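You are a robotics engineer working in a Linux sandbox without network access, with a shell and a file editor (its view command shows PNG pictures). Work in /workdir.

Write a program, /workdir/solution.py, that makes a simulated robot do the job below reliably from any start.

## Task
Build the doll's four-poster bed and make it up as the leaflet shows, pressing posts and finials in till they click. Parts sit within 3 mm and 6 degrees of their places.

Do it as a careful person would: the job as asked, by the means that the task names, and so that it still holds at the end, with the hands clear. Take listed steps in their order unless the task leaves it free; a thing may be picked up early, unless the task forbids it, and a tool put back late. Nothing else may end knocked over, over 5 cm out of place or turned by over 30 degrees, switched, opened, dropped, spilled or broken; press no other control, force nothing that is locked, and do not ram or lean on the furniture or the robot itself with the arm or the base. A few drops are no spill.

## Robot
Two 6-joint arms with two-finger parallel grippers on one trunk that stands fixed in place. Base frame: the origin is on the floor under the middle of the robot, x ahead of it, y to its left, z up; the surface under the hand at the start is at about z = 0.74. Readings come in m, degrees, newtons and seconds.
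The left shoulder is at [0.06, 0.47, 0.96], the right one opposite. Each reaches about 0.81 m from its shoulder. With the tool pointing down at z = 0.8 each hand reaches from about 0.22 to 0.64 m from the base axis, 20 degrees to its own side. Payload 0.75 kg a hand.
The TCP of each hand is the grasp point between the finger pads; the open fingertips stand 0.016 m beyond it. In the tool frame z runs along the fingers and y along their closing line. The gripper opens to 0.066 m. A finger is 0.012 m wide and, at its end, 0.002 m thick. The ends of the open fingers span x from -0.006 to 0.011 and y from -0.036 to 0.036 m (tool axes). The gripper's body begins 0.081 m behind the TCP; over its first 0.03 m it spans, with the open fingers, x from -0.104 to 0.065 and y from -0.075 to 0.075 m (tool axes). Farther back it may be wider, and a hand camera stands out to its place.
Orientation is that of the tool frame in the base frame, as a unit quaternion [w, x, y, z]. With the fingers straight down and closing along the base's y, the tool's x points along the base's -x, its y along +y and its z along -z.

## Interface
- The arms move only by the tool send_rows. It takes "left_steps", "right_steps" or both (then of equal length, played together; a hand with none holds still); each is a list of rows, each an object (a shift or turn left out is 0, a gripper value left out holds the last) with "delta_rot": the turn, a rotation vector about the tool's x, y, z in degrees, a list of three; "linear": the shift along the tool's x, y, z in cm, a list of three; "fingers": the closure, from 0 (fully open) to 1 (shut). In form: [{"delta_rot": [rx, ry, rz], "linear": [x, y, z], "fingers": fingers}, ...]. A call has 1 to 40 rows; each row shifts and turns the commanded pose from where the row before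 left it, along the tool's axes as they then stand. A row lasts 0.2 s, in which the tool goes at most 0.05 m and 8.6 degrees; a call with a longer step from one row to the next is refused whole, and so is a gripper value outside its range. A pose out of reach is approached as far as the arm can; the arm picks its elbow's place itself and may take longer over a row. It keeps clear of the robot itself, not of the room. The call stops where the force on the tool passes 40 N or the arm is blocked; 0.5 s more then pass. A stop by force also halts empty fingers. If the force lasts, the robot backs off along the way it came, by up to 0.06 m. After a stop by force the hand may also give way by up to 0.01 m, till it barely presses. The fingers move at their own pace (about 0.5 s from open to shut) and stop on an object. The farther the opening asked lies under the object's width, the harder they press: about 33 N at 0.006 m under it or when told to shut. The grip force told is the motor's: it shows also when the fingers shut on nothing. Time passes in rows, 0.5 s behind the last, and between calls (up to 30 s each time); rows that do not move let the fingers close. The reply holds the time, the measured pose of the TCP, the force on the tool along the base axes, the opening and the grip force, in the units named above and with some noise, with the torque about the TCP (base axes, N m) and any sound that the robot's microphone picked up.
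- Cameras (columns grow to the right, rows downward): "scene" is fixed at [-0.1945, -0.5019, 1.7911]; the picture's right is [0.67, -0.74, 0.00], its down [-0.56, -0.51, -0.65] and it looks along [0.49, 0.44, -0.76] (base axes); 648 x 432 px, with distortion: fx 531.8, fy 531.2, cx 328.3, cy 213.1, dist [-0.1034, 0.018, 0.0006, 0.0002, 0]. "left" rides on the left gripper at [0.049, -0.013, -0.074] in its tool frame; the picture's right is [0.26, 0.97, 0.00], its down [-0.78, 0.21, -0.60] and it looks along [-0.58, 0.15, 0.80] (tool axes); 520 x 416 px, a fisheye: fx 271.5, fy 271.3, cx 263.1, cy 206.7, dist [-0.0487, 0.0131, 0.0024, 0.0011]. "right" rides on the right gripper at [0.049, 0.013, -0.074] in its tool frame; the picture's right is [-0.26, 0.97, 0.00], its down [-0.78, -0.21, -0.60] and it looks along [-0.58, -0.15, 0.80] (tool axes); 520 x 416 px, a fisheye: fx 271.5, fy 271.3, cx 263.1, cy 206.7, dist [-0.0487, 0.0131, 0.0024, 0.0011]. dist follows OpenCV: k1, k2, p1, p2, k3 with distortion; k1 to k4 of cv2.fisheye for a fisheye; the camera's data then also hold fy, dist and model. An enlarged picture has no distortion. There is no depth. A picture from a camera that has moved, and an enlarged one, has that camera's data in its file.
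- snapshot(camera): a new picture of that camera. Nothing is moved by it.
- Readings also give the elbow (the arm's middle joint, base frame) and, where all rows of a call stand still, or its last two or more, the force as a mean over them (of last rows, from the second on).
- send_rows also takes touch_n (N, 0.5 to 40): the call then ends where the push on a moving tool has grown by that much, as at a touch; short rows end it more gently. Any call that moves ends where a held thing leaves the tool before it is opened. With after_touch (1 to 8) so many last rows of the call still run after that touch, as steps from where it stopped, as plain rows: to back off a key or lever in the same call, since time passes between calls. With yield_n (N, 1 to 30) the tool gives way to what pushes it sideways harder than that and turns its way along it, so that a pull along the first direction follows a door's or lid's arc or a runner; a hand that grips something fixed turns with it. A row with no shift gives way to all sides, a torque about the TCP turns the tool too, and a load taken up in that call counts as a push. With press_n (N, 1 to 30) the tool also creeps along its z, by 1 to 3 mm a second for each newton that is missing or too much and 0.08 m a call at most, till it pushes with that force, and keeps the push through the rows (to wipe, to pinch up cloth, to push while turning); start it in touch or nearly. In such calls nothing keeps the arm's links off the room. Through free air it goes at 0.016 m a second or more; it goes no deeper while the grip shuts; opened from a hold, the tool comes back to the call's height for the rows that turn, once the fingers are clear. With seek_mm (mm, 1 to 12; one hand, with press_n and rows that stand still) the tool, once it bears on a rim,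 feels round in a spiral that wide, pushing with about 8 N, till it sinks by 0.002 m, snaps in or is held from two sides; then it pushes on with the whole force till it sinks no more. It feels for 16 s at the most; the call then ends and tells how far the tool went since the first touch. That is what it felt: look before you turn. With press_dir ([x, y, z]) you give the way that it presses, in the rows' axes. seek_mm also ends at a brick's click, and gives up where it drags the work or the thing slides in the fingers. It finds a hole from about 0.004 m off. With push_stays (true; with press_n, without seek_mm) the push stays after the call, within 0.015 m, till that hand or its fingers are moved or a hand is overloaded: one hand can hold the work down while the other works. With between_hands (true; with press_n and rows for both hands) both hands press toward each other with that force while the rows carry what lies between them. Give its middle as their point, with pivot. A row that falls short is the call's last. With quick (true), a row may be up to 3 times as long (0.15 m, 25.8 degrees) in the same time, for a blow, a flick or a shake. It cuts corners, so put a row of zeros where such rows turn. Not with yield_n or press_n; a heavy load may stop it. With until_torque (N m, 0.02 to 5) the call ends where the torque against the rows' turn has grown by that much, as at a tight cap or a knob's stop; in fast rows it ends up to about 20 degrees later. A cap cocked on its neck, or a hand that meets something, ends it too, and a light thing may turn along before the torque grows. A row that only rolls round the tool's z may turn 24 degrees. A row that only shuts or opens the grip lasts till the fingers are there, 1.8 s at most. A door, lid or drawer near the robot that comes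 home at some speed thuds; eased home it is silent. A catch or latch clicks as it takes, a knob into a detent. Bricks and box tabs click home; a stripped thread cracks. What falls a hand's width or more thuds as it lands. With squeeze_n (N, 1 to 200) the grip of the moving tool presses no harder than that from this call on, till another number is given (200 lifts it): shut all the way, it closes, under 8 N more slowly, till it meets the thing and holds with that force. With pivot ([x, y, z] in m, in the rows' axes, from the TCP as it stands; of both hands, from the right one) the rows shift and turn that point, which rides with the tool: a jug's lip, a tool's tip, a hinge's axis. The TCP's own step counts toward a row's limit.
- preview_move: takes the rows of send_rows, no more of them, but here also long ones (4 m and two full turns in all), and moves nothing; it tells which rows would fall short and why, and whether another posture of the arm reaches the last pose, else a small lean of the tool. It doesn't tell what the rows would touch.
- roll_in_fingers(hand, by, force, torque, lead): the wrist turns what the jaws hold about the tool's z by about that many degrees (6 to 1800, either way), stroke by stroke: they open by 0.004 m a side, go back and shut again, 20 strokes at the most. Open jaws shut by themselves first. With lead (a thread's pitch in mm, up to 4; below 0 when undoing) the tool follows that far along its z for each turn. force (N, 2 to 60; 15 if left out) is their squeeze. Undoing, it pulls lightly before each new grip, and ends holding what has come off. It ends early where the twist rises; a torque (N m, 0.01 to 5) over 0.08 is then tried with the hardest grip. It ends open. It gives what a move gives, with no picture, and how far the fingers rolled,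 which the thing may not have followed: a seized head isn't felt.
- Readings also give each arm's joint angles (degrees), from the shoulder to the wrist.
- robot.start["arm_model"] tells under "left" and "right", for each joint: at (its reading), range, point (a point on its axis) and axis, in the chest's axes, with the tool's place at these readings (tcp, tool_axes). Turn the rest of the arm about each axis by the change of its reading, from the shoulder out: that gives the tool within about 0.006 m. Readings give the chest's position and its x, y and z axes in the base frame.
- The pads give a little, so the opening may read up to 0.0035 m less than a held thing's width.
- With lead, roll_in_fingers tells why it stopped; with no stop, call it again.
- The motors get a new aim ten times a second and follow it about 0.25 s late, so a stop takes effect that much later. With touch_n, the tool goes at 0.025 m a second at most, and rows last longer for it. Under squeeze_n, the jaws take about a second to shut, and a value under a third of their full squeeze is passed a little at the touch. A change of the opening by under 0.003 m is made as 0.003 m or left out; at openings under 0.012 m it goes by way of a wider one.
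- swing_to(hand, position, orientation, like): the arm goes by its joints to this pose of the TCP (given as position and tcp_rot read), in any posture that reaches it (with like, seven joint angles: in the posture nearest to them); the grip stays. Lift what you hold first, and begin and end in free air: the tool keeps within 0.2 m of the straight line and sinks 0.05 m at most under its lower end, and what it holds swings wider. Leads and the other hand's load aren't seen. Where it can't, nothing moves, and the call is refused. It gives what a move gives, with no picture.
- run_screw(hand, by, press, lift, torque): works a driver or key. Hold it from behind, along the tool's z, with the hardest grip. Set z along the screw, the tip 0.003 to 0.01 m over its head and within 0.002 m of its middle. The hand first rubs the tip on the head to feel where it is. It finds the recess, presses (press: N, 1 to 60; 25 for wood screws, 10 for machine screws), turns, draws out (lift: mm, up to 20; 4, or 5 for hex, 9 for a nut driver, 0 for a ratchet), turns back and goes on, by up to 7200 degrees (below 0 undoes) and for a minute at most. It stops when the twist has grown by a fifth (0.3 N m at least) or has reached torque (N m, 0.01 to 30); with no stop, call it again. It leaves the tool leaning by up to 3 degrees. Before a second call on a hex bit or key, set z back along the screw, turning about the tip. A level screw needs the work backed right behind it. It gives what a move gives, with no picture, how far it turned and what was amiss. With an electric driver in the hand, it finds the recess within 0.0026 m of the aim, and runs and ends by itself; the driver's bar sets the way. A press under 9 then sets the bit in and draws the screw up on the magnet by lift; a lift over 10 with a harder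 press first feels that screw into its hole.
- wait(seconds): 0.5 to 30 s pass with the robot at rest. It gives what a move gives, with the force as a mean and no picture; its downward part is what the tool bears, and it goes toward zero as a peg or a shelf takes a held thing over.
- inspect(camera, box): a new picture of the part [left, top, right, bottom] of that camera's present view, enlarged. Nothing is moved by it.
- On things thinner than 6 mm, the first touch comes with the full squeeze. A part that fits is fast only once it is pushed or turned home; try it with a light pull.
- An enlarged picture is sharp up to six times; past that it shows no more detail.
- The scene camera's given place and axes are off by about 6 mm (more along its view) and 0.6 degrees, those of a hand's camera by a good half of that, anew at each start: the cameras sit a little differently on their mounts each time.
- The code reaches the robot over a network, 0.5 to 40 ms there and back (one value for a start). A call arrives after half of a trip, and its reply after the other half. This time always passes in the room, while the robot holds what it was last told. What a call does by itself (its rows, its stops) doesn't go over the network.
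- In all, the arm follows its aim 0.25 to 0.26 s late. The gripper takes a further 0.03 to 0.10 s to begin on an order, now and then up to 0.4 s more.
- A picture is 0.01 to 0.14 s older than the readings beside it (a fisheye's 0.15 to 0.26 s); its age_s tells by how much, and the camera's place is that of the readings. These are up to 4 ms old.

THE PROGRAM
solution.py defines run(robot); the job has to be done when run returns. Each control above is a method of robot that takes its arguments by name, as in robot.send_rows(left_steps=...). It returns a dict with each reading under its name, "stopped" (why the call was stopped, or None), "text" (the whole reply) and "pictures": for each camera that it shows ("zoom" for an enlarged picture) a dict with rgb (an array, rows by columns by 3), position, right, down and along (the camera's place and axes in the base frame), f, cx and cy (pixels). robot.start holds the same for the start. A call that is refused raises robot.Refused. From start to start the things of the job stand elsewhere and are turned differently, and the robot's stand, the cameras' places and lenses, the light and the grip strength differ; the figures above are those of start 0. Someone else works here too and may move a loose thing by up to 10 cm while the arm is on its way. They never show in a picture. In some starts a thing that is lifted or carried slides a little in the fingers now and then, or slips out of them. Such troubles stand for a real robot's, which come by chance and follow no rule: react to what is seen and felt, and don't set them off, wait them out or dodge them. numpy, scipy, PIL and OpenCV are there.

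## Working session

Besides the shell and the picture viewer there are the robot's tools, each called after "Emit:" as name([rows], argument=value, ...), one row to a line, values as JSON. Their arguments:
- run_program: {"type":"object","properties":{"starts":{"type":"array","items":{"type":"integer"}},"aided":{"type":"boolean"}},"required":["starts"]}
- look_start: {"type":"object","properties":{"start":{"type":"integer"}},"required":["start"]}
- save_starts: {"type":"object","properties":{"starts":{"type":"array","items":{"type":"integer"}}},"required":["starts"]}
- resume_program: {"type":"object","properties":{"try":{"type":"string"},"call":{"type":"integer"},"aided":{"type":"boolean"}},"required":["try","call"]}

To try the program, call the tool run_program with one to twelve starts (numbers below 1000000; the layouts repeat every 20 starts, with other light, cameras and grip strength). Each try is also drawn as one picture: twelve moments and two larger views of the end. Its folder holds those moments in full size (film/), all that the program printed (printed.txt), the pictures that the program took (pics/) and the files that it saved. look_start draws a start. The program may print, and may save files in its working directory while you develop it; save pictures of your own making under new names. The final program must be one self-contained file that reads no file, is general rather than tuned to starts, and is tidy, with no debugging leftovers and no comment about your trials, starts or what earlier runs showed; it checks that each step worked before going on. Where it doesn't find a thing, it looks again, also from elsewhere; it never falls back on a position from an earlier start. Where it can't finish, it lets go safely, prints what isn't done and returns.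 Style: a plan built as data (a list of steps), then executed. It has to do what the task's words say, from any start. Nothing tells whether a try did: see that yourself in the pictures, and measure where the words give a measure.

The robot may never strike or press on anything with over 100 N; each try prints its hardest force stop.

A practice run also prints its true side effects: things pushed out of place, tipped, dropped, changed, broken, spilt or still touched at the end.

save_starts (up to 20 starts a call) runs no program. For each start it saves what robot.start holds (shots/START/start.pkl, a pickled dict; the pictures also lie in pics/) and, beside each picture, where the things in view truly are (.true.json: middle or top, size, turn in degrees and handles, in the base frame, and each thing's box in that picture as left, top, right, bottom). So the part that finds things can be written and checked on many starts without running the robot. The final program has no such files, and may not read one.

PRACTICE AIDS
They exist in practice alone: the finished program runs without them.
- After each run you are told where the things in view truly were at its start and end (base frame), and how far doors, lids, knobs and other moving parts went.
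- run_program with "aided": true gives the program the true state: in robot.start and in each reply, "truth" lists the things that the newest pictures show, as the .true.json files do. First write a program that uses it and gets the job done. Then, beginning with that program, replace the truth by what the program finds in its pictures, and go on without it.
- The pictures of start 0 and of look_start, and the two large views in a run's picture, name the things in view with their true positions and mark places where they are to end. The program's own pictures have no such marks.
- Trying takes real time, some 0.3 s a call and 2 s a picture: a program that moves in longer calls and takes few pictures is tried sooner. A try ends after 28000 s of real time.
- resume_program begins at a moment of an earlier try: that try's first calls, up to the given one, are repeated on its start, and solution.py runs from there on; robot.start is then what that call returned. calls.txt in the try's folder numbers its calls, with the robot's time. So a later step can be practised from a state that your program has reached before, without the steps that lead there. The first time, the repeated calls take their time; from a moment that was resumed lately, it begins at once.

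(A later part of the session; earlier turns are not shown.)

```bash
cd /workdir; cat src/a_math.py src/b_solid.py src/c_model.py
```

```text
import functools
import itertools

import cv2
import numpy as np
from scipy import ndimage
from scipy.linalg import block_diag
from scipy.spatial import ConvexHull
from scipy.spatial.transform import Rotation

# ---------------------------------------------------------------- frames
MM = 1e-3
X, Y, Z = np.eye(3)


def unit(v):
    v = np.asarray(v, float)
    return v / np.maximum(np.linalg.norm(v, axis=-1, keepdims=True), 1e-12)


def norm(v):
    return np.linalg.norm(v, axis=-1)


def turn(axis, degrees):
    return Rotation.from_rotvec(unit(axis) * np.radians(degrees)).as_matrix()


def rotvec(R):
    return Rotation.from_matrix(R[:3, :3]).as_rotvec()


def frame(p=(0, 0, 0), R=np.eye(3)):
    T = np.eye(4)
    T[:3, :3], T[:3, 3] = R, p
    return T


def inv(T):
    return frame(-T[:3, :3].T @ T[:3, 3], T[:3, :3].T)


def apply(T, P):
    return np.asarray(P) @ T[:3, :3].T + T[:3, 3]


def shifted(T, d):
    return frame(T[:3, 3] + d, T[:3, :3])


def nudged(T, d):
    """T shifted by d[:3] and turned about its own origin by d[3:], both in the outer axes."""
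    return frame(T[:3, 3] + d[:3], Rotation.from_rotvec(d[3:]).as_matrix() @ T[:3, :3])


def gap(A, B):
    """The nudge that takes A to B."""
    return np.r_[B[:3, 3] - A[:3, 3], rotvec(B[:3, :3] @ A[:3, :3].T)]


def between(a, b):
    """The least rotation that takes direction a to direction b."""
    c = np.cross(a, b)
    return turn(c, np.degrees(np.arctan2(norm(c), np.dot(a, b))))


def angle(a, b):
    return np.degrees(np.arccos(np.clip(np.dot(unit(a), unit(b)), -1, 1)))


def thinned(points, spacing):
    return points[np.unique(np.round(points / spacing), axis=0, return_index=True)[1]]


def spread(mm, degrees):
    """The covariance of a pose, from its spread along and about the three axes."""
    return np.diag(np.r_[np.broadcast_to(mm, 3) * MM, np.radians(np.broadcast_to(degrees, 3))] ** 2)


# ---------------------------------------------------------------- solids and bodies
class Solid:
    """A convex piece of one material, given by its corner points in mm."""

    def __init__(self, points, material):
        self.material = material
        self.points = np.asarray(points, float) * MM
        hull = ConvexHull(self.points)
        planes = hull.equations
        self.planes = planes[np.unique(planes.round(6) + 0.0, axis=0, return_index=True)[1]]
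        face, corner = np.nonzero(hull.neighbors > np.arange(len(planes))[:, None])
        sides = np.stack([planes[face, :3], planes[hull.neighbors[face, corner], :3]], 1)
        ends = np.stack([hull.simplices[face, (corner + 1) % 3], hull.simplices[face, (corner + 2) % 3]], 1)
        real = (sides[:, 0] * sides[:, 1]).sum(1) < 0.9999
        self.ends, self.sides = self.points[ends[real]], sides[real]
        self.centre = (self.points.min(0) + self.points.max(0)) / 2
        self.radius = norm(self.points - self.centre).max()

    def wire(self):
        """Points along the edges."""
        return thinned(np.concatenate([np.linspace(a, b, int(norm(b - a) / 0.003) + 2) for a, b in self.ends]), 1.5 * MM)

    def hit(self, origin, rays):
        """Where rays from origin enter the solid (inf if they miss), and the normal there."""
        slope = rays @ self.planes[:, :3].T
        slope[np.abs(slope) < 1e-9] = 1e-9
        t = -(self.planes[:, :3] @ origin + self.planes[:, 3]) / slope
        enter = np.where(slope < 0, t, -np.inf)
        face = enter.argmax(1)
        t_in = enter[np.arange(len(rays)), face]
        inside = (t_in < np.where(slope > 0, t, np.inf).min(1)) & (t_in > 0)
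        return np.where(inside, t_in, np.inf), self.planes[face, :3]


def box(x, y, z, material):
    return Solid(list(itertools.product(x, y, z)), material)


def about(middle, half):
    return middle - half, middle + half


def ring(radius, z, at=(0, 0), n=24):
    a = np.arange(n) * 2 * np.pi / n
    return np.c_[at[0] + radius * np.cos(a), at[1] + radius * np.sin(a), np.full(n, z)]


def bore(at, z, radius):
    """The dark mouth of a round hole."""
    return Solid(np.r_[ring(radius, z, at), ring(radius, z + 0.02, at)], "hole")


def turned(material, *pieces):
    """A body of revolution about z, from convex pieces of its (z, radius) outline."""
    return [Solid(np.concatenate([ring(r, z) for z, r in piece]), material) for piece in pieces]


def cushion(size, corner, edge, material):
    """A box with rounded upright corners and rounded upper and lower edges."""
    points = []
    for a, b in itertools.product(np.radians(np.arange(0, 91, 22.5)), np.radians([0, 30, 60, 90])):
        r = corner - edge + edge * np.cos(b)
        points.append([size[0] / 2 - corner + r * np.cos(a), size[1] / 2 - corner + r * np.sin(a),
                       size[2] / 2 - edge + edge * np.sin(b)])
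    signs = np.array(list(itertools.product((-1, 1), repeat=3)))
    return Solid((np.array(points)[:, None] * signs).reshape(-1, 3) + [0, 0, size[2] / 2], material)


class Body:
    """Solids that move together. `local` is their pose on the parent, or on the board if there is none."""

    def __init__(self, solids=(), local=np.eye(4), parent=None):
        self.solids, self.local, self.parent = solids, local, parent

    @property
    def pose(self):
        return self.parent.pose @ self.local if self.parent else self.local

    def rides_on(self, other):
        return self is other or bool(self.parent and self.parent.rides_on(other))


def cast(bodies, origin, rays):
    """For each ray: the distance to the first solid, its material and normal, and its body's number."""
    depth, normal = np.full(len(rays), np.inf), np.zeros((len(rays), 3))
    material, owner = np.full(len(rays), "", "U10"), np.full(len(rays), -1)
    for number, body in enumerate(bodies):
        R = body.pose[:3, :3]
        o, d = apply(inv(body.pose), origin), rays @ R
        centres = np.array([s.centre for s in body.solids]) - o
        radii = np.array([s.radius for s in body.solids])
        near = (centres ** 2).sum(1)[:, None] - (centres @ d.T) ** 2 < radii[:, None] ** 2
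        for solid, row in zip(body.solids, near):
            i = np.flatnonzero(row)
            if len(i):
                t, n = solid.hit(o, d[i])
                first = t < depth[i]
                i = i[first]
                depth[i], normal[i], material[i], owner[i] = t[first], n[first] @ R.T, solid.material, number
    return depth, material, normal, owner


# ---------------------------------------------------------------- the kit, in mm
# The board's frame: origin in the middle of the mat's top, x away from the robot, z up.
SIDES = (-1, 1)
TABLE_Z, FLOOR_Z, DECK_Z, FRAME_Z = -9.0, 17.6, 39.0, 50.0
BED_X = 75.0
SOCKETS = [(BED_X + 36 * a, 68.0 * b) for a in (1, -1) for b in SIDES]
POST_HOLDERS = [(95.0, -165.0 - 58 * k) for k in range(4)]
FINIAL_STANDS = [(-115.0, a * y) for a in SIDES for y in (275.0, 330.0)]
PANEL_HOLDERS = {"headboard": (-110.0, 185.0), "footboard": (-110.0, -185.0)}


def board_solids():
    solids = [box((-160, 160), (-390, 390), (TABLE_Z, -0.01), "pine"),
              box((-160, 160), (-390, 390), (-0.01, 0), "mat"),
              box((-25, 133), (-105, 105), (0, FLOOR_Z), "pine"),
              box(about(BED_X, 29.5), (-61, 61), (36.9, DECK_Z), "pine")]
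    for x, y in SOCKETS:
        solids += [box(about(x, 6.95), about(y, 6.95), (FLOOR_Z, FRAME_Z), "mahogany"), bore((x, y), FRAME_Z, 4.26)]
    for a in SIDES:
        solids += [box(about(BED_X, 29.05), about(68 * a, 6.95), (34.4, 49.2), "mahogany"),
                   box(about(BED_X, 27.65), about(68 * a, 2.4), (49.2, 49.22), "hole"),
                   box(about(BED_X + 32.25 * a, 2.75), (-61.05, 61.05), (36.9, 47.2), "mahogany"),
                   box(about(BED_X, 32), about(54.8 * a, 3.3), (FLOOR_Z, 36.9), "mahogany")]
    for x, y in PANEL_HOLDERS.values():
        solids.append(box(about(x, 8.2), about(y, 33.8), (0, 13), "pine"))
    for x, y in FINIAL_STANDS:
        solids += [box(about(x, 9.6), about(y, 9.6), (0, 8), "pine"), bore((x, y), 8, 3.7)]
    for x, y in POST_HOLDERS:
        solids += [box(about(x, 10.5), about(y, 10.5), (0, 11.6), "pine"), bore((x, y), 11.6, 4.3)]
    return solids


def trundle_solids():
    solids = [box((-29, -26), (-52, 52), (0.5, 17.5), "mahogany"), box((-26, -23), (-46.3, 46.3), (0, 16.2), "pine"),
              box((-23, 38), (-46.3, 46.3), (0, 1.8), "pine"), box((38, 41), (-46.3, 46.3), (0, 16.2), "pine")]
    for a in SIDES:
        wall = [(-26, 49.2), (-26, 46.3), (38, 49.2), (41, 46.3)]
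        solids.append(Solid([(x, a * y, z) for x, y in wall for z in (0, 16.2)], "pine"))
    for x0, x1, r in [(-41, -35, 4.6), (-35, -29, 2.3)]:
        solids.append(Solid(np.r_[ring(r, x0), ring(r, x1)][:, [2, 0, 1]] + [0, 0, 9.3], "brass"))
    return solids


def panel_solids(height, arch):
    outline = [(-1, 0), (1, 0)] + [(a, height - arch * a * a) for a in np.linspace(-1, 1, 9)]
    return [Solid([(x, 26.8 * a, z) for x in (-2, 2) for a, z in outline], "panel")]


def canopy_solids():
    solids = [box((-34.1, 34.1), (-2.9, 2.9), (0.5, 16.9), "mahogany")]
    for a in SIDES:
        solids += [box(about(36 * a, 1.9), (-61.55, 61.55), (0.5, 16), "mahogany"),
                   box((-29.55, 29.55), about(68 * a, 1.9), (0.5, 16), "mahogany")]
        for b in SIDES:
            solids += [box(about(36 * a, 6.45), about(68 * b, 6.45), (0, 17), "mahogany"),
                       bore((36 * a, 68 * b), 17, 3.62)]
    return solids


SHAPES = {
    "trundle": trundle_solids(),
    "headboard": panel_solids(56, 6.7),
    "footboard": panel_solids(34, 6.2),
    "mattress": [cushion((56, 119, 18), 9, 3.5, "ticking")],
    "pillow": [cushion((44, 26, 12), 8, 3.5, "linen")],
    "quilt": [cushion((56, 82, 9), 9, 3.3, "patchwork")],
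    "canopy": canopy_solids(),
    "post": turned("mahogany", [(0, 2.5), (2.5, 3.7), (11.5, 3.7)], [(11.5, 6.3), (17, 6.3), (19.5, 4.1)],
                   [(19.5, 4.1), (29, 5.9), (37, 5.9), (45.5, 4)], [(45.5, 4), (48.5, 5.8), (51.5, 5.8), (54.5, 4.4)],
                   [(54.5, 4.4), (64, 5.3), (82, 5.2), (102, 3.9)], [(102, 3.9), (105.5, 6), (109.5, 6)],
                   [(109.5, 2.9), (115, 2.9), (117.5, 1.5)]),
    "finial": turned("brass", [(0, 1.7), (2.3, 3), (7.2, 3)], [(7.2, 5.4), (9.2, 5.4), (11, 3.4)],
                     [(11, 3.4), (13.3, 5.9), (20.5, 5.9), (24, 3.7), (26.3, 0.7)]),
}
```

```bash
cd /workdir; cat src/d_vision.py src/e_kin.py
```

```text
# ---------------------------------------------------------------- pictures
# Mean and spread of log(R/G), log(G/B) and log brightness of each material, taken against the mat's.
COLOURS = {
    "mat": ((0.0, 0.0, -0.05), (0.04, 0.045, 0.3)),
    "table": ((0.09, 0.09, 0.4), (0.05, 0.06, 0.3)),
    "pine": ((0.30, 0.50, -0.15), (0.07, 0.13, 0.5)),
    "mahogany": ((0.56, 0.45, -0.8), (0.13, 0.17, 0.5)),
    "panel": ((0.52, 0.3, -0.7), (0.14, 0.3, 0.5)),
    "hole": ((0.45, 0.4, -1.8), (0.25, 0.3, 0.55)),
    "brass": ((0.32, 1.0, -0.5), (0.11, 0.33, 0.6)),
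    "black": ((0.08, 0.08, -1.5), (0.11, 0.13, 0.5)),
    "ticking": ((0.04, 0.04, 0.2), (0.07, 0.07, 0.35)),
    "linen": ((0.09, 0.07, 0.45), (0.05, 0.06, 0.25)),
    "patchwork": ((0.2, 0.04, 0.2), (0.25, 0.12, 0.35)),
}


def tones(rgb):
    logs = np.log(np.asarray(rgb, np.float32) + 6)
    return np.stack([logs[..., 0] - logs[..., 1], logs[..., 1] - logs[..., 2], logs.mean(-1)], -1)


def likeness(tone, material):
    """From 0 to 1: how much a tone looks like the material."""
    mean, spread = COLOURS[material]
    return 1 / (1 + ((((tone - mean) / spread) ** 2).sum(-1) / 7) ** 3)


class View:
    """A picture. Its camera's pose on the board is that of the body `camera`."""

    def __init__(self, picture, camera):
        self.camera = camera
        self.rgb = cv2.GaussianBlur(picture["rgb"].astype(np.float32), (0, 0), 0.7)
        self.size = np.array(self.rgb.shape[1::-1])
        self.f = np.array([picture["f"], picture.get("fy", picture["f"])])
        self.c = np.array([picture["cx"], picture["cy"]])
        self.lens = [*picture["dist"][::-1], 1] if picture.get("model") == "fisheye" else None
        self.mat = None

    @property
    def origin(self):
        return self.camera.pose[:3, 3]

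    def project(self, points):
        C = apply(inv(self.camera.pose), points)
        if self.lens is None:
            return C[..., :2] / np.maximum(C[..., 2:], 1e-4) * self.f + self.c
        off = np.arctan2(norm(C[..., :2]), C[..., 2])
        return unit(C[..., :2]) * (off * np.polyval(self.lens, off * off))[..., None] * self.f + self.c

    def rays(self, pixels):
        x = (pixels - self.c) / self.f
        off = np.arctan(norm(x))
        for _ in range(0 if self.lens is None else 6):
            off = norm(x) / np.polyval(self.lens, off * off)
        return np.c_[unit(x) * np.sin(off)[:, None], np.cos(off)] @ self.camera.pose[:3, :3].T

    def shows(self, pixels, margin=4):
        inside = (pixels > margin).all(-1) & (pixels < self.size - 1 - margin).all(-1)
        return inside if self.lens is None else inside & (norm(pixels - self.c) < self.f[0] - margin)

    def colour(self, pixels):
        pixels = pixels.astype(np.float32)
        return cv2.remap(self.rgb, pixels[..., 0], pixels[..., 1], cv2.INTER_LINEAR, borderMode=cv2.BORDER_REPLICATE)

    def tone(self, pixels):
        return tones(self.colour(pixels)) - self.mat

    def balance(self, bodies, known=None):
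        """Take the mat's tone from the picture; `known` is its tone in this camera's earlier ones."""
        grid = np.stack(np.meshgrid(*[np.linspace(5, s - 6, 48) for s in self.size]), -1).reshape(-1, 2)
        grid = grid[self.shows(grid)]
        tone = tones(self.colour(grid[None])[0])
        material = cast(bodies, self.origin, self.rays(grid))[1]
        if known is None:
            greys = tone[(material == "mat") & (tone[:, 2] > 4) & (norm(tone[:, :2]) < 0.25)]
            if len(greys) >= 20:
                bluest = greys[np.argsort(greys[:, :2].sum(1))[:len(greys) // 2]]
                self.mat = np.median(bluest, 0)
            return
        levels = []
        for name, offset in (("mat", 0), ("pine", -0.05)):
            mean, spread = COLOURS[name]
            fits = (material == name) & (norm((tone - known - mean)[:, :2] / spread[:2]) < 1.5) & (tone[:, 2] > 3.9)
            levels = np.r_[levels, tone[fits, 2] - offset]
        self.mat = np.r_[known[:2], np.median(levels) if len(levels) >= 20 else known[2]]


def outline(view, bodies, fitted, spacing):
    """Points on the edges of the fitted bodies that this view should show, and what lies on their two sides."""
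    origin, found = view.origin, []
    for number, body in enumerate(bodies):
        if body not in fitted:
            continue
        local = apply(inv(body.pose), origin)
        for solid in body.solids:
            facing = np.einsum("esk,ek->es", solid.sides, local - solid.ends[:, 0]) > 0
            crease = facing.all(1) & ((solid.sides[:, 0] * solid.sides[:, 1]).sum(1) < 0.5)
            ends = apply(body.pose, solid.ends[(facing[:, 0] != facing[:, 1]) | crease])
            along = ends[:, 1] - ends[:, 0]
            sight = ends.mean(1) - origin
            counts = norm(np.cross(along, unit(sight))) / norm(sight) * view.f[0] / spacing + 1e-9
            marks = np.arange(0.5, counts.sum())
            i = np.searchsorted(np.cumsum(counts), marks)
            share = (np.cumsum(counts)[i] - marks) / counts[i]
            found.append(np.c_[ends[i, 1] - share[:, None] * along[i], unit(along[i]), np.full(len(i), number)])
    found = np.concatenate(found)
    found = found[view.shows(view.project(found[:, :3]), 6)]
    points, pixels = found[:, :3], view.project(found[:, :3])
    normals = unit(view.project(points + 1e-4 * found[:, 3:6]) - pixels)[:, ::-1] * [1, -1]
    probes = np.concatenate([pixels + k * normals for k in (-2, 2, -0.1, 0.1)])
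    depth, material, face, _ = (a.reshape(4, len(points), *a.shape[1:]) for a in cast(bodies, origin, view.rays(probes)))
    beyond = depth[2:] - norm(points - origin)
    good = (beyond.min(0) > -2 * MM) & (np.abs(beyond).min(0) < 2 * MM) & (material[:2] == material[2:]).all(0)
    for a, b in ((0, 1), (2, 3)):
        good &= (material[a] != material[b]) | ((face[a] * face[b]).sum(1) < 0.5)
    return points[good], pixels[good], normals[good], material[:2, good], found[good, 6].astype(int)


def find_edges(view, pixels, normals, materials, reach):
    """How far along its normal each edge lies in the picture, and how sure that is (0 to 1)."""
    steps = np.arange(-reach - 2.5, reach + 2.6, 0.5)
    line = pixels[:, None] + steps[:, None] * normals[:, None]
    along = (normals[:, ::-1] * [1, -1])[:, None]
    profile = np.mean([view.colour(line + k * along) for k in (-1.5, 0, 1.5)], 0)
    slope = norm(profile[:, 2:] - profile[:, :-2])
    tone = tones(profile) - view.mat
    match = np.ones((2, *tone.shape[:2]))
    for side, name in itertools.product((0, 1), set(materials.ravel()) - {""}):
        rows = materials[side] == name
        match[side, rows] = likeness(tone[rows], name)
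    before, after = match[0, :, :-10], match[1, :, 10:]
    plain = np.isin(materials, ("", "mat", "table"))[:, :, None]
    agree = np.maximum(before, 0.25 * plain[0]) * np.maximum(after, 0.25 * plain[1])
    agree *= view.shows(line[:, 5:-5], 3)
    for side, shift in ((0, slice(None, -10)), (1, slice(10, None))):
        expected = np.isin(materials[side], ("black", "hole", "mahogany", "panel"))[:, None]
        agree *= np.where(expected, 1, 1 - likeness(tone[:, shift], "black"))
    left, middle, right = slope[:, 3:-5], slope[:, 4:-4], slope[:, 5:-3]
    sure = agree * ((middle > left) & (middle >= right)) * middle ** 2 / (middle ** 2 + 60)
    best = (sure * np.sqrt(middle) * np.exp(-(steps[5:-5] / reach) ** 2)).argmax(1)
    a, b, c, sure = (v[np.arange(len(best)), best] for v in (left, middle, right, sure))
    sure = sure * np.where(materials[0] == materials[1], 0.4, 1)
    return steps[5:-5][best] + np.clip(0.25 * (a - c) / np.minimum(a - 2 * b + c, -1e-6), -0.5, 0.5), sure


def fit(views, bodies, fitted, unknowns, reaches):
    """Move the unknown poses till the fitted bodies' edges lie on those in the pictures.

    unknowns maps a body to the covariance of its present pose; reaches are the search widths in
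    pixels, round by round. Gives each unknown's new covariance, and for each fitted body the
    number of its edge points that were found and that were looked for.
    """
    nodes = list(unknowns)
    prior = {node: node.local for node in nodes}
    stiffness = np.zeros((6 * len(nodes),) * 2)
    for k, node in enumerate(nodes):
        stiffness[6 * k:6 * k + 6, 6 * k:6 * k + 6] = np.linalg.inv(unknowns[node])
    for reach in reaches:
        rows, offsets, weights, owners = [np.zeros((0, len(stiffness)))], [[]], [[]], [[]]
        for view in views:
            points, pixels, normals, materials, owner = outline(view, bodies, fitted, 4 if reach < 6 else 6)
            if not len(points):
                continue
            offset, sure = find_edges(view, pixels, normals, materials, reach)
            push = np.stack([((view.project(points + 1e-5 * e) - pixels) * normals).sum(1) for e in np.eye(3)], 1) * 1e5
            row = []
            for node in nodes:
                moves = np.array([body.rides_on(node) for body in bodies])[owner] - 1.0 * view.camera.rides_on(node)
                axes = node.parent.pose[:3, :3] if node.parent else np.eye(3)
                row.append(moves[:, None] * np.c_[push @ axes, np.cross(points - node.pose[:3, 3], push) @ axes])
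            rows.append(np.hstack(row))
            offsets.append(offset)
            weights.append(sure)
            owners.append(owner)
        rows, offsets, weights, owners = map(np.concatenate, (rows, offsets, weights, owners))
        pull = stiffness @ np.concatenate([gap(node.local, prior[node]) for node in nodes])
        step = np.zeros(len(pull))
        for scale in np.geomspace(reach * 0.7, max(reach / 5, 0.7), 5):
            weight = weights / (1 + ((offsets - rows @ step) / scale) ** 2) ** 2 / (1 + scale ** 2) / 2
            information = rows.T @ (rows * weight[:, None]) + stiffness
            step = np.linalg.solve(information, rows.T @ (weight * offsets) + pull)
        for k, node in enumerate(nodes):
            node.local = nudged(node.local, step[6 * k:6 * k + 6])
    hits = (np.abs(offsets - rows @ step) < 1.2) & (weights > 0.12)
    counts = {body: (int(hits[owners == n].sum()), int((owners == n).sum()))
              for n, body in enumerate(bodies) if body in fitted}
    covariance = np.linalg.inv(information)
    return {node: covariance[6 * k:6 * k + 6, 6 * k:6 * k + 6] for k, node in enumerate(nodes)}, counts


# ---------------------------------------------------------------- the arms' geometry
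# Joints: waist, shoulder, elbow, forearm roll, wrist pitch, wrist roll; in radians, about z or y of the link before.
HANDS = ("left", "right")
SHOULDERS = {"left": np.array([0.06, 0.47, 0.96]), "right": np.array([0.06, -0.47, 0.96])}
AXES = np.array([Z, Y, Y, Z, Y, Z])
LINKS = np.array([[0, 0, 0], [0.0595, 0, 0.3], [0, 0, 0.2], [0, 0, 0.1], [0, 0, 0.0697], [0, 0, 0.13]])
LIMITS = np.radians([[-85, 85], [-60, 68], [19, 165], [-160, 160], [9, 122], [-170, 170]])
LINK_MASSES = np.array([0, 0.79, 0.32, 0.41, 0.12, 0.71])


def chain(hand, q):
    """The joints' points and axes, and the tool's pose, in the base frame."""
    p, R, points, axes = SHOULDERS[hand], np.eye(3), [], []
    for axis, link, c, s in zip(AXES, LINKS, np.cos(q), np.sin(q)):
        points.append(p)
        axes.append(R @ axis)
        R = R @ (np.array([[c, 0, s], [0, 1, 0], [-s, 0, c]]) if axis[1] else np.array([[c, -s, 0], [s, c, 0], [0, 0, 1]]))
        p = p + R @ link
    return np.array(points), np.array(axes), frame(p, R)


def tool_pose(hand, q):
    return chain(hand, q)[2]


def jacobian(hand, q):
    points, axes, tool = chain(hand, q)
    return np.r_[np.cross(axes, tool[:3, 3] - points).T, axes.T]


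def gravity_torques(hand, q):
    points, axes, tool = chain(hand, q)
    ends = np.r_[points[1:], [tool[:3, 3] - 0.04 * tool[:3, 2]]]
    middles = 0.35 * points + 0.65 * ends
    return np.array([axes[j] @ np.cross(LINK_MASSES[j:] @ (middles[j:] - points[j]), -9.81 * Z) for j in range(6)])


def joints_for(hand, T):
    """The joint angles for one tool pose or an array of them; NaN where it is too far."""
    x, y, h = np.moveaxis(T[..., :3, 3] - (LINKS[4, 2] + LINKS[5, 2]) * T[..., :3, 2] - SHOULDERS[hand], -1, 0)
    upper, fore, kink = norm(LINKS[1]), LINKS[2, 2] + LINKS[3, 2], np.arctan2(LINKS[1, 0], LINKS[1, 2])
    cosine = (x * x + y * y + h * h - upper ** 2 - fore ** 2) / (2 * upper * fore)
    waist, fold = np.arctan2(y, x), np.arccos(np.where(np.abs(cosine) > 1, np.nan, cosine))
    lean = np.arctan2(np.hypot(x, y), h) - np.arctan2(fore * np.sin(fold), upper + fore * cosine)
    c, s, cw, sw = np.cos(lean + fold), np.sin(lean + fold), np.cos(waist), np.sin(waist)
    forearm = np.stack([c * cw, c * sw, -s, -sw, cw, 0 * c, s * cw, s * sw, c], -1).reshape(*np.shape(c), 3, 3)
    W = forearm @ T[..., :3, :3]
    return np.stack([waist, lean - kink, fold + kink, np.arctan2(W[..., 1, 2], W[..., 0, 2]),
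                     np.arccos(np.clip(W[..., 2, 2], -1, 1)), np.arctan2(W[..., 2, 1], -W[..., 2, 0])], -1)


def slack(q):
    """How many degrees the joints have left to their limits; below 0 where out of reach."""
    return np.degrees(np.nan_to_num(np.minimum(q - LIMITS[:, 0], LIMITS[:, 1] - q), nan=-1.0).min(-1))


# The hand, in mm of the tool's frame.
TIP = np.array([3.4, 0, 16]) * MM
FULL_OPENING = 66 * MM


def camera_mount(hand):
    a = 1 if hand == "left" else -1
    axes = np.c_[[a * 0.256, 0.9666, 0], [-0.776, a * 0.206, -0.597], [-0.577, a * 0.153, 0.802]]
    return frame(np.array([48.8, -a * 13, -74.2]) * MM, Rotation.from_matrix(axes).as_matrix())


def finger_solids(side, opening=0.0):
    """A shut finger's tip and its root, set out to this opening."""
    sections = [(16, -1.54, 8.34, -0.13, 1.73), (-28, -17.56, 16.92, 4.39, 21.58), (-33, -19.4, 17.9, 4.9, 23.5),
                (-50, -27, 28, 6.7, 26.3), (-81, -21, 21, 7.5, 28)]
    corners = [[(x, side * (y + opening / 2 / MM), z) for x in s[1:3] for y in s[3:]] for s in sections for z in s[:1]]
    return [Solid(np.concatenate(corners[:2]), "black"), Solid(np.concatenate(corners[1:]), "black")]


def palm_solids(hand):
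    """What lies behind the fingers, with some mm to spare: rail, motor, the two cameras."""
    side = -13 if hand == "left" else 13
    mount = [(-36, -112), (-36, -138), (-78, -143), (-119, -121), (-107, -90), (-70, -106)]
    cube = [(20, -94), (50, -100), (71, -82), (60, -66), (38, -79), (20, -84)]
    return [box((-26, 26), (-79, 79), (-104, -77), "black"), box((-41, 35), (-34, 34), (-104, -80), "black"),
            box((-41, 30), (-38, 38), (-215, -104), "black"),
            Solid([(x, y, z) for x, z in mount for y in (-27, 27)], "black"),
            Solid([(x, y, z) for x, z in cube for y in about(side, 14)], "black")]
```

```bash
cd /workdir; cat src/f_arm.py; cat dev/build.sh dev/env.py dev/xb.py dev/x1.py
```

```text
# ---------------------------------------------------------------- an arm: what it reads, where it is, how it moves
class Trouble(Exception):
    """Something did not go as meant."""


class Offsets:
    """How the tool's true pose on the board follows from the joint readings; learnt from the pictures.

    The state holds five errors for each joint (fixed, by load, two by angle, and one that holds only
    near the present posture), then nudges of the arm's foot and of the tool.
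    """
    NEARBY = np.radians(0.2)

    def __init__(self, hand, board):
        self.hand, self.board = hand, board
        self.state, self.posture = np.zeros(42), np.zeros(6)
        joints = np.radians(np.r_[[2] * 6, 0, 0.12, 0.3, 0.4, 0.4, 0.1, [0.3] * 12])
        self.covariance = block_diag(np.diag(joints ** 2), np.eye(6) * self.NEARBY ** 2,
                                     spread((12, 12, 6), (0.3, 0.3, 1)), spread(0.5, 0.4))

    def fading(self, q):
        return np.r_[np.ones(24), np.full(6, np.exp(-norm(q - self.posture) / np.radians(40))), np.ones(12)]

    def terms(self, q):
        return np.hstack([np.diag(t) for t in (np.ones(6), gravity_torques(self.hand, q), np.sin(q), np.cos(q), np.ones(6))])

    def foot(self):
        shoulder = frame(SHOULDERS[self.hand])
        return shifted(nudged(shoulder, self.state[30:36]), -self.board) @ inv(shoulder)

    def joint_errors(self, q):
        return self.terms(q) @ (self.state * self.fading(q))[:30]

    def pose(self, q):
        return self.foot() @ tool_pose(self.hand, q + self.joint_errors(q)) @ nudged(np.eye(4), self.state[36:])

    def rough_joints(self, T):
        return joints_for(self.hand, inv(self.foot()) @ T @ inv(nudged(np.eye(4), self.state[36:])))

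    def joints(self, T):
        q = rough = self.rough_joints(T)
        for _ in range(3):
            q = rough - self.joint_errors(q)
        return q

    def linearised(self, q):
        T, fading = tool_pose(self.hand, q), self.fading(q)
        lever = np.eye(6)
        lever[:3, 3:] = np.cross(np.eye(3), T[:3, 3] - SHOULDERS[self.hand]).T
        effect = np.c_[jacobian(self.hand, q) @ self.terms(q), lever, block_diag(T[:3, :3], T[:3, :3])]
        return effect, self.covariance * np.outer(fading, fading) + np.diag((1 - fading ** 2) * self.NEARBY ** 2)

    def doubt(self, q):
        """The covariance of the pose at these readings."""
        effect, covariance = self.linearised(q)
        return effect @ covariance @ effect.T + spread(0.15, 0.03)

    def learn(self, q, pose, doubt):
        """Take in that the pictures narrowed the pose at these readings to this, with that covariance."""
        prior = self.doubt(q)
        effect, covariance = self.linearised(q)
        gain = covariance @ effect.T @ np.linalg.inv(prior)
        self.state, self.posture = self.state * self.fading(q), q
        for _ in range(2):
            self.state = self.state + gain @ gap(self.pose(q), pose)
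        self.covariance = covariance - gain @ (prior - doubt) @ gain.T * 0.98


class Lead:
    """How far a joint's command has to lie ahead of it, against sag, play and friction; learnt while moving."""

    def __init__(self, hand):
        self.hand = hand
        self.state = np.radians(np.c_[np.zeros(6), [0, 0.16, 0.15, 0.15, 0.15, 0], [0.4, 0.65, 0.5, 0.2, 0.2, 0.3]])
        self.covariance = np.tile(np.diag(np.radians([0.1, 0.08, 0.2]) ** 2), (6, 1, 1))

    def terms(self, q, way):
        return np.c_[np.ones(6), -gravity_torques(self.hand, q), way]

    def at(self, q, way):
        return (self.terms(q, way) * self.state).sum(1)

    def way(self, q, aim):
        """On which side of its play each joint's command stands, from -1 to 1."""
        return np.clip((aim - q - self.at(q, np.zeros(6))) / self.state[:, 2], -1.2, 1.2)

    def learn(self, q, aim, way, moved, travel):
        self.covariance[:, 0, 0] += np.radians(0.02) ** 2 + np.radians(0.12) ** 2 * min(travel, 1)
        self.covariance[:, 2, 2] += np.radians(0.015) ** 2
        for j, terms in zip(np.flatnonzero(moved), self.terms(q, way)[moved]):
            lean = self.covariance[j] @ terms
            variance = terms @ lean + np.radians(0.1) ** 2
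            self.state[j] += lean / variance * np.clip(aim[j] - q[j] - terms @ self.state[j], *np.radians([-0.7, 0.7]))
            self.covariance[j] -= np.outer(lean, lean) / variance
        self.state[:, 2] = np.maximum(self.state[:, 2], np.radians(0.05))


class Arm:
    STIFFNESS = np.degrees([3.0, 4.6, 4.0, 1.0, 1.9, 0.5])

    def __init__(self, robot, hand, board):
        self.robot, self.hand = robot, hand
        self.side = 1 if hand == "left" else -1
        self.signs = np.where(AXES[:, 2] == 1, -self.side, 1)
        self.offsets, self.lead = Offsets(hand, board), Lead(hand)
        self.tool = Body(palm_solids(hand))
        self.camera = Body(local=camera_mount(hand), parent=self.tool)
        tips, roots = zip(*(finger_solids(side) for side in SIDES))
        self.tips = [Body([tip], parent=self.tool) for tip in tips]
        self.bodies = [self.tool, *self.tips, *(Body([root], parent=tip) for root, tip in zip(roots, self.tips))]
        self.whole = View(robot.start["pictures"][hand], self.camera)
        self.mat_tone, self.clicked, self.aim = None, False, None
        self.read(robot.start)

    def read(self, reply):
        """Take the readings: the joints are refined by the tool's position, which is given more finely."""
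        q = np.radians(np.delete(reply[self.hand + "_joint angles"], 2)) * self.signs
        miss = reply[self.hand + "_position"] - tool_pose(self.hand, q)[:3, 3]
        J = jacobian(self.hand, q)[:3]
        self.q = q + J.T @ np.linalg.solve(J @ J.T + 0.1 ** 2 * np.eye(3), miss)
        self.force = np.array(reply[self.hand + "_ft_force"])
        self.torque = np.array(reply[self.hand + "_torque"])
        self.opening = reply[self.hand + "_width"]
        self.clicked |= "click" in reply["text"]
        self.tool.local = self.offsets.pose(self.q)
        for side, tip in zip(SIDES, self.tips):
            tip.local = frame(side * self.opening / 2 * Y)

    @property
    def pose(self):
        return self.tool.local

    def take_command(self):
        """Set the command to where the arm stands, so that it is known again."""
        aim = self.q + self.lead.at(self.q, np.zeros(6))
        T = tool_pose(self.hand, aim)
        x, y, z, w = Rotation.from_matrix(T[:3, :3]).as_quat().tolist()
        self.read(self.robot.swing_to(hand=self.hand, position=T[:3, 3].tolist(), orientation=[w, x, y, z],
                                      like=np.insert(np.degrees(aim) * self.signs, 2, 0).tolist()))
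        self.aim = aim

    def send(self, aims, rest=1):
        """Take the command through these joint angles, a row for each, or more where they lie far apart."""
        rows, last = [], self.aim
        for aim in np.clip(aims, LIMITS[:, 0] - np.radians(3), LIMITS[:, 1] + np.radians(1.5)):
            step = gap(tool_pose(self.hand, last), tool_pose(self.hand, aim))
            count = int(max(norm(step[:3]) / 0.044, np.degrees(norm(step[3:])) / 7.8)) + 1
            poses = [tool_pose(self.hand, q) for q in np.linspace(last, aim, count + 1)]
            steps = [inv(A) @ B for A, B in zip(poses, poses[1:])]
            rows += [{"linear": (100 * D[:3, 3]).tolist(), "delta_rot": np.degrees(rotvec(D)).tolist()} for D in steps]
            last = aim
        rows += [{} for _ in range(rest)]
        self.aim = last
        for start in range(0, len(rows), 40):
            reply = self.robot.send_rows(**{self.hand + "_steps": rows[start:start + 40]})
            self.read(reply)
            if reply["stopped"]:
                self.take_command()
                raise Trouble(f"the {self.hand} arm {reply['stopped']}")

    def follow(self, path, free=True):
        """Move the joints through these angles. Moves in free air teach the lead."""
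        start, anchor = self.q, self.q
        way, moved, aims = self.lead.way(self.q, self.aim), np.zeros(6, bool), []
        for q in path:
            going = np.abs(q - anchor) > np.radians(0.03)
            way, anchor, moved = np.where(going, np.sign(q - anchor), way), np.where(going, q, anchor), moved | going
            aims.append(q + self.lead.at(q, way))
        self.send(aims)
        if free:
            self.lead.learn(self.q, self.aim, way, moved, norm(self.q - start))

    def straight(self, T, step):
        """Joint angles along the straight way to a pose on the board."""
        way = gap(self.pose, T)
        count = int(max(norm(way[:3]), 0.2 * norm(way[3:])) / step) + 1
        path = np.array([self.offsets.joints(nudged(self.pose, way * k / count)) for k in range(1, count + 1)])
        if slack(path).min() < -2:
            raise Trouble(f"the {self.hand} arm cannot reach there")
        return path

    def move(self, T, step=8 * MM, free=True):
        self.follow(self.straight(T, step), free)

    def settle(self, T, point, size, within, tries=5):
        """Bring a point of the tool (in its frame) to where it lies in pose T, with as few joints as will do.

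        A turn counts as the shift that it gives at this size; height counts less than the level directions.
        """
        weights = np.array([1, 1, 0.5, size, size, size])
        for attempt in range(tries + 1):
            here = self.pose @ frame(point)
            miss = weights * gap(here, T @ frame(point))
            if norm(miss) < within or attempt == tries:
                return norm(miss)
            J = jacobian(self.hand, self.q)
            J[:3] += np.cross(J[3:].T, here[:3, 3] - self.pose[:3, 3]).T
            J *= weights[:, None]
            jitter = (np.radians(0.05) * norm(J.T)) ** 2
            options = []
            for use in itertools.product((0, 1), repeat=6):
                A = J * use
                step = np.linalg.solve(A.T @ A + 0.01 ** 2 * np.eye(6), A.T @ miss)
                options.append((norm(miss - J @ step) ** 2 + jitter @ use + 1 - max(use), step))
            self.follow([self.q + min(options, key=lambda option: option[0])[1]])

    def grip(self, opening, squeeze=200):
        rows = [{"fingers": float(np.clip(1 - opening / FULL_OPENING, 0, 1))}]
        self.read(self.robot.send_rows(**{self.hand + "_steps": rows}, squeeze_n=squeeze))

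    def picture(self, points=None, margin=12):
        """A picture from the hand's camera: the whole, or enlarged round these points of the board."""
        if points is None:
            reply = self.robot.snapshot(camera=self.hand)
        else:
            pixels = np.clip(self.whole.project(points), 0, self.whole.size)
            half = np.clip(np.ptp(pixels, axis=0).max() / 2 + margin, 44, 150)
            middle = np.clip((pixels.min(0) + pixels.max(0)) / 2, half, self.whole.size - half)
            reply = self.robot.inspect(camera=self.hand, box=np.r_[middle - half, middle + half].astype(int).tolist())
        self.read(reply)
        return View(next(iter(reply["pictures"].values())), self.camera)
#!/bin/bash
# usage: build.sh [experiment files...]  -> solution.py
cd /workdir
cat src/[a-z]_*.py > solution.py
for f in "$@"; do echo >> solution.py; cat "$f" >> solution.py; done
python3 -m py_compile solution.py && wc -l solution.py
import pickle,sys,json,glob,time,os
for f in sorted(glob.glob('/workdir/src/[a-z]_*.py')): exec(compile(open(f).read(),f,'exec'))
np.set_printoptions(precision=4,suppress=True,linewidth=200)
sys.path.insert(0,'/workdir/dev')
from mont import mont
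def truth(start):
    T={}
    for c in ['scene','left','right']:
        for t in json.load(open(f'/workdir/shots/{start%20}/pics/000_{c}.true.json'))['things']: T[(t['name'],tuple(t['centre']))]=t
    tr=list(T.values()); b=[t for t in tr if 'grey' in t['name']][0]['centre']
    return tr,np.array([b[0],b[1],0.749])
def readpose(p,O=0): return frame(p['position']-O,Rotation.from_matrix(np.c_[p['right'],p['down'],p['along']]).as_matrix())
def draw(v,bodies,fitted,k=1.5,reach=3):
    im=cv2.resize(v.rgb.astype(np.uint8),None,fx=k,fy=k,interpolation=cv2.INTER_CUBIC)
    P,u,n,m,o=outline(v,bodies,fitted,4)
    if not len(P): return im
    off,s=find_edges(v,u,n,m,reach)
    for j,x in enumerate(u): cv2.circle(im,tuple(((x+0.5)*k*16-8).astype(int)),12,(0,255,0) if abs(off[j])<1.2 and s[j]>.12 else (255,0,255),-1,cv2.LINE_AA,4)
    return im
import pickle
np.set_printoptions(precision=4,suppress=True,linewidth=200)
SG={'left':np.array([-1,1,1,-1,1,-1]),'right':np.ones(6)}
def rpose(r,h):
    w=r[h+'_tcp_rot']; return frame(r[h+'_position'],Rotation.from_quat([*w[1:],w[0]]).as_matrix())
def rq(r,h): return np.radians(np.delete(r[h+'_joint angles'],2))*SG[h]
def row(A,B):
    D=inv(A)@B; return dict(linear=(100*D[:3,3]).tolist(),delta_rot=np.degrees(rotvec(D)).tolist())
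def swing(robot,h,q):
    T=tool_pose(h,q); x=Rotation.from_matrix(T[:3,:3]).as_quat(); d=np.degrees(q)*SG[h]
    return robot.swing_to(hand=h,position=T[:3,3].tolist(),orientation=[float(x[3]),*map(float,x[:3])],like=[float(v) for v in np.insert(d,2,0)])
def tilted(h,p,tilt,roll=0):
    d=np.asarray(p)-SHOULDERS[h]; return frame(p,turn(Z,np.degrees(np.arctan2(d[1],d[0])))@turn(Y,180-tilt)@turn(Z,roll))
LOG=[]
def pic(robot,r,cam,box=None,tag=''):
    x=robot.snapshot(camera=cam) if box is None else robot.inspect(camera=cam,box=[int(b) for b in box])
    p=dict(list(x['pictures'].values())[0]); p.update(cam=cam,box=box,tag=tag,read={k:v for k,v in r.items() if k not in('pictures','truth','text')}); LOG.append(p); return p
def sproj(p,P):
    C=(np.atleast_2d(P)-p['position'])@np.array([p['right'],p['down'],p['along']]).T; x=C[:,:2]/C[:,2:]; r2=(x**2).sum(1)[:,None]; k=p['dist']
    return x*(1+k[0]*r2+k[1]*r2**2)*p['f']+[p['cx'],p['cy']]
def ok(h,T):
    for b in(1,-1):
        q=joints_for(h,T,b)
        if q is not None and (q>LIMITS[:,0]).all() and (q<LIMITS[:,1]).all() and abs(q[4])>.2: return q
def vantage0(arm,point,dist,el,az):
    sight=turn(Z,az)@turn(Y,el)@X; s=arm.camera.local[:3,:3]@turn(X,15)@Z
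    R=Rotation.align_vectors([sight,turn(Z,az)@Y],[s,Y],weights=[1000,1])[0].as_matrix()
    return frame(point-dist*sight-R@arm.camera.local[:3,3],R)
def run(robot):
    print(robot.snapshot(camera='scene').keys())
    for h in HANDS:
        a=Arm(robot,h,np.array([.5,0,.749])); a.take_command()
        for k,(x,y) in enumerate([(0,.1),(-.08,.33),(.07,.3),(-.08,.08)]):
            P=np.array([x,y*a.side,0]); d=P+[.5,0,0]-SHOULDERS[h]; az=np.degrees(np.arctan2(d[1],d[0]))*.6
            for el in(80,75,70,65,60,55,50):
                T=vantage0(a,P,.3,el,az); q=a.offsets.joints(T)
                if slack(q)>3: break
            a.follow(np.linspace(a.q,q,3)[1:]); e=gap(a.pose,T)
            if k==0: a.grip(.02)
            if k==1: a.grip(.066)
            print(h,el,np.degrees(q).round(),(e[:3]*1e3).round(1),end=' ')
            if k==0:
                for i in range(3): print(round(a.settle(T,TIP,.03,.0004,1)*1e3,2),end=' ')
            print()
            r=robot.snapshot(camera=h); LOG.append(dict(r['pictures'][h],cam=h,box=None,read={k:v for k,v in r.items() if k not in('pictures','truth')},truth=r['truth']))
            if k<2:
                r=robot.inspect(camera=h,box=[130,70,390,330]); LOG.append(dict(r['pictures']['zoom'],cam=h,box=1,read={k:v for k,v in r.items() if k not in('pictures','truth')}))
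        a.follow([np.radians([0,-25,115,0,80,0])]); print(np.degrees(a.lead.state).round(2).T.tolist())
    pickle.dump(LOG,open('log.pkl','wb'))
```

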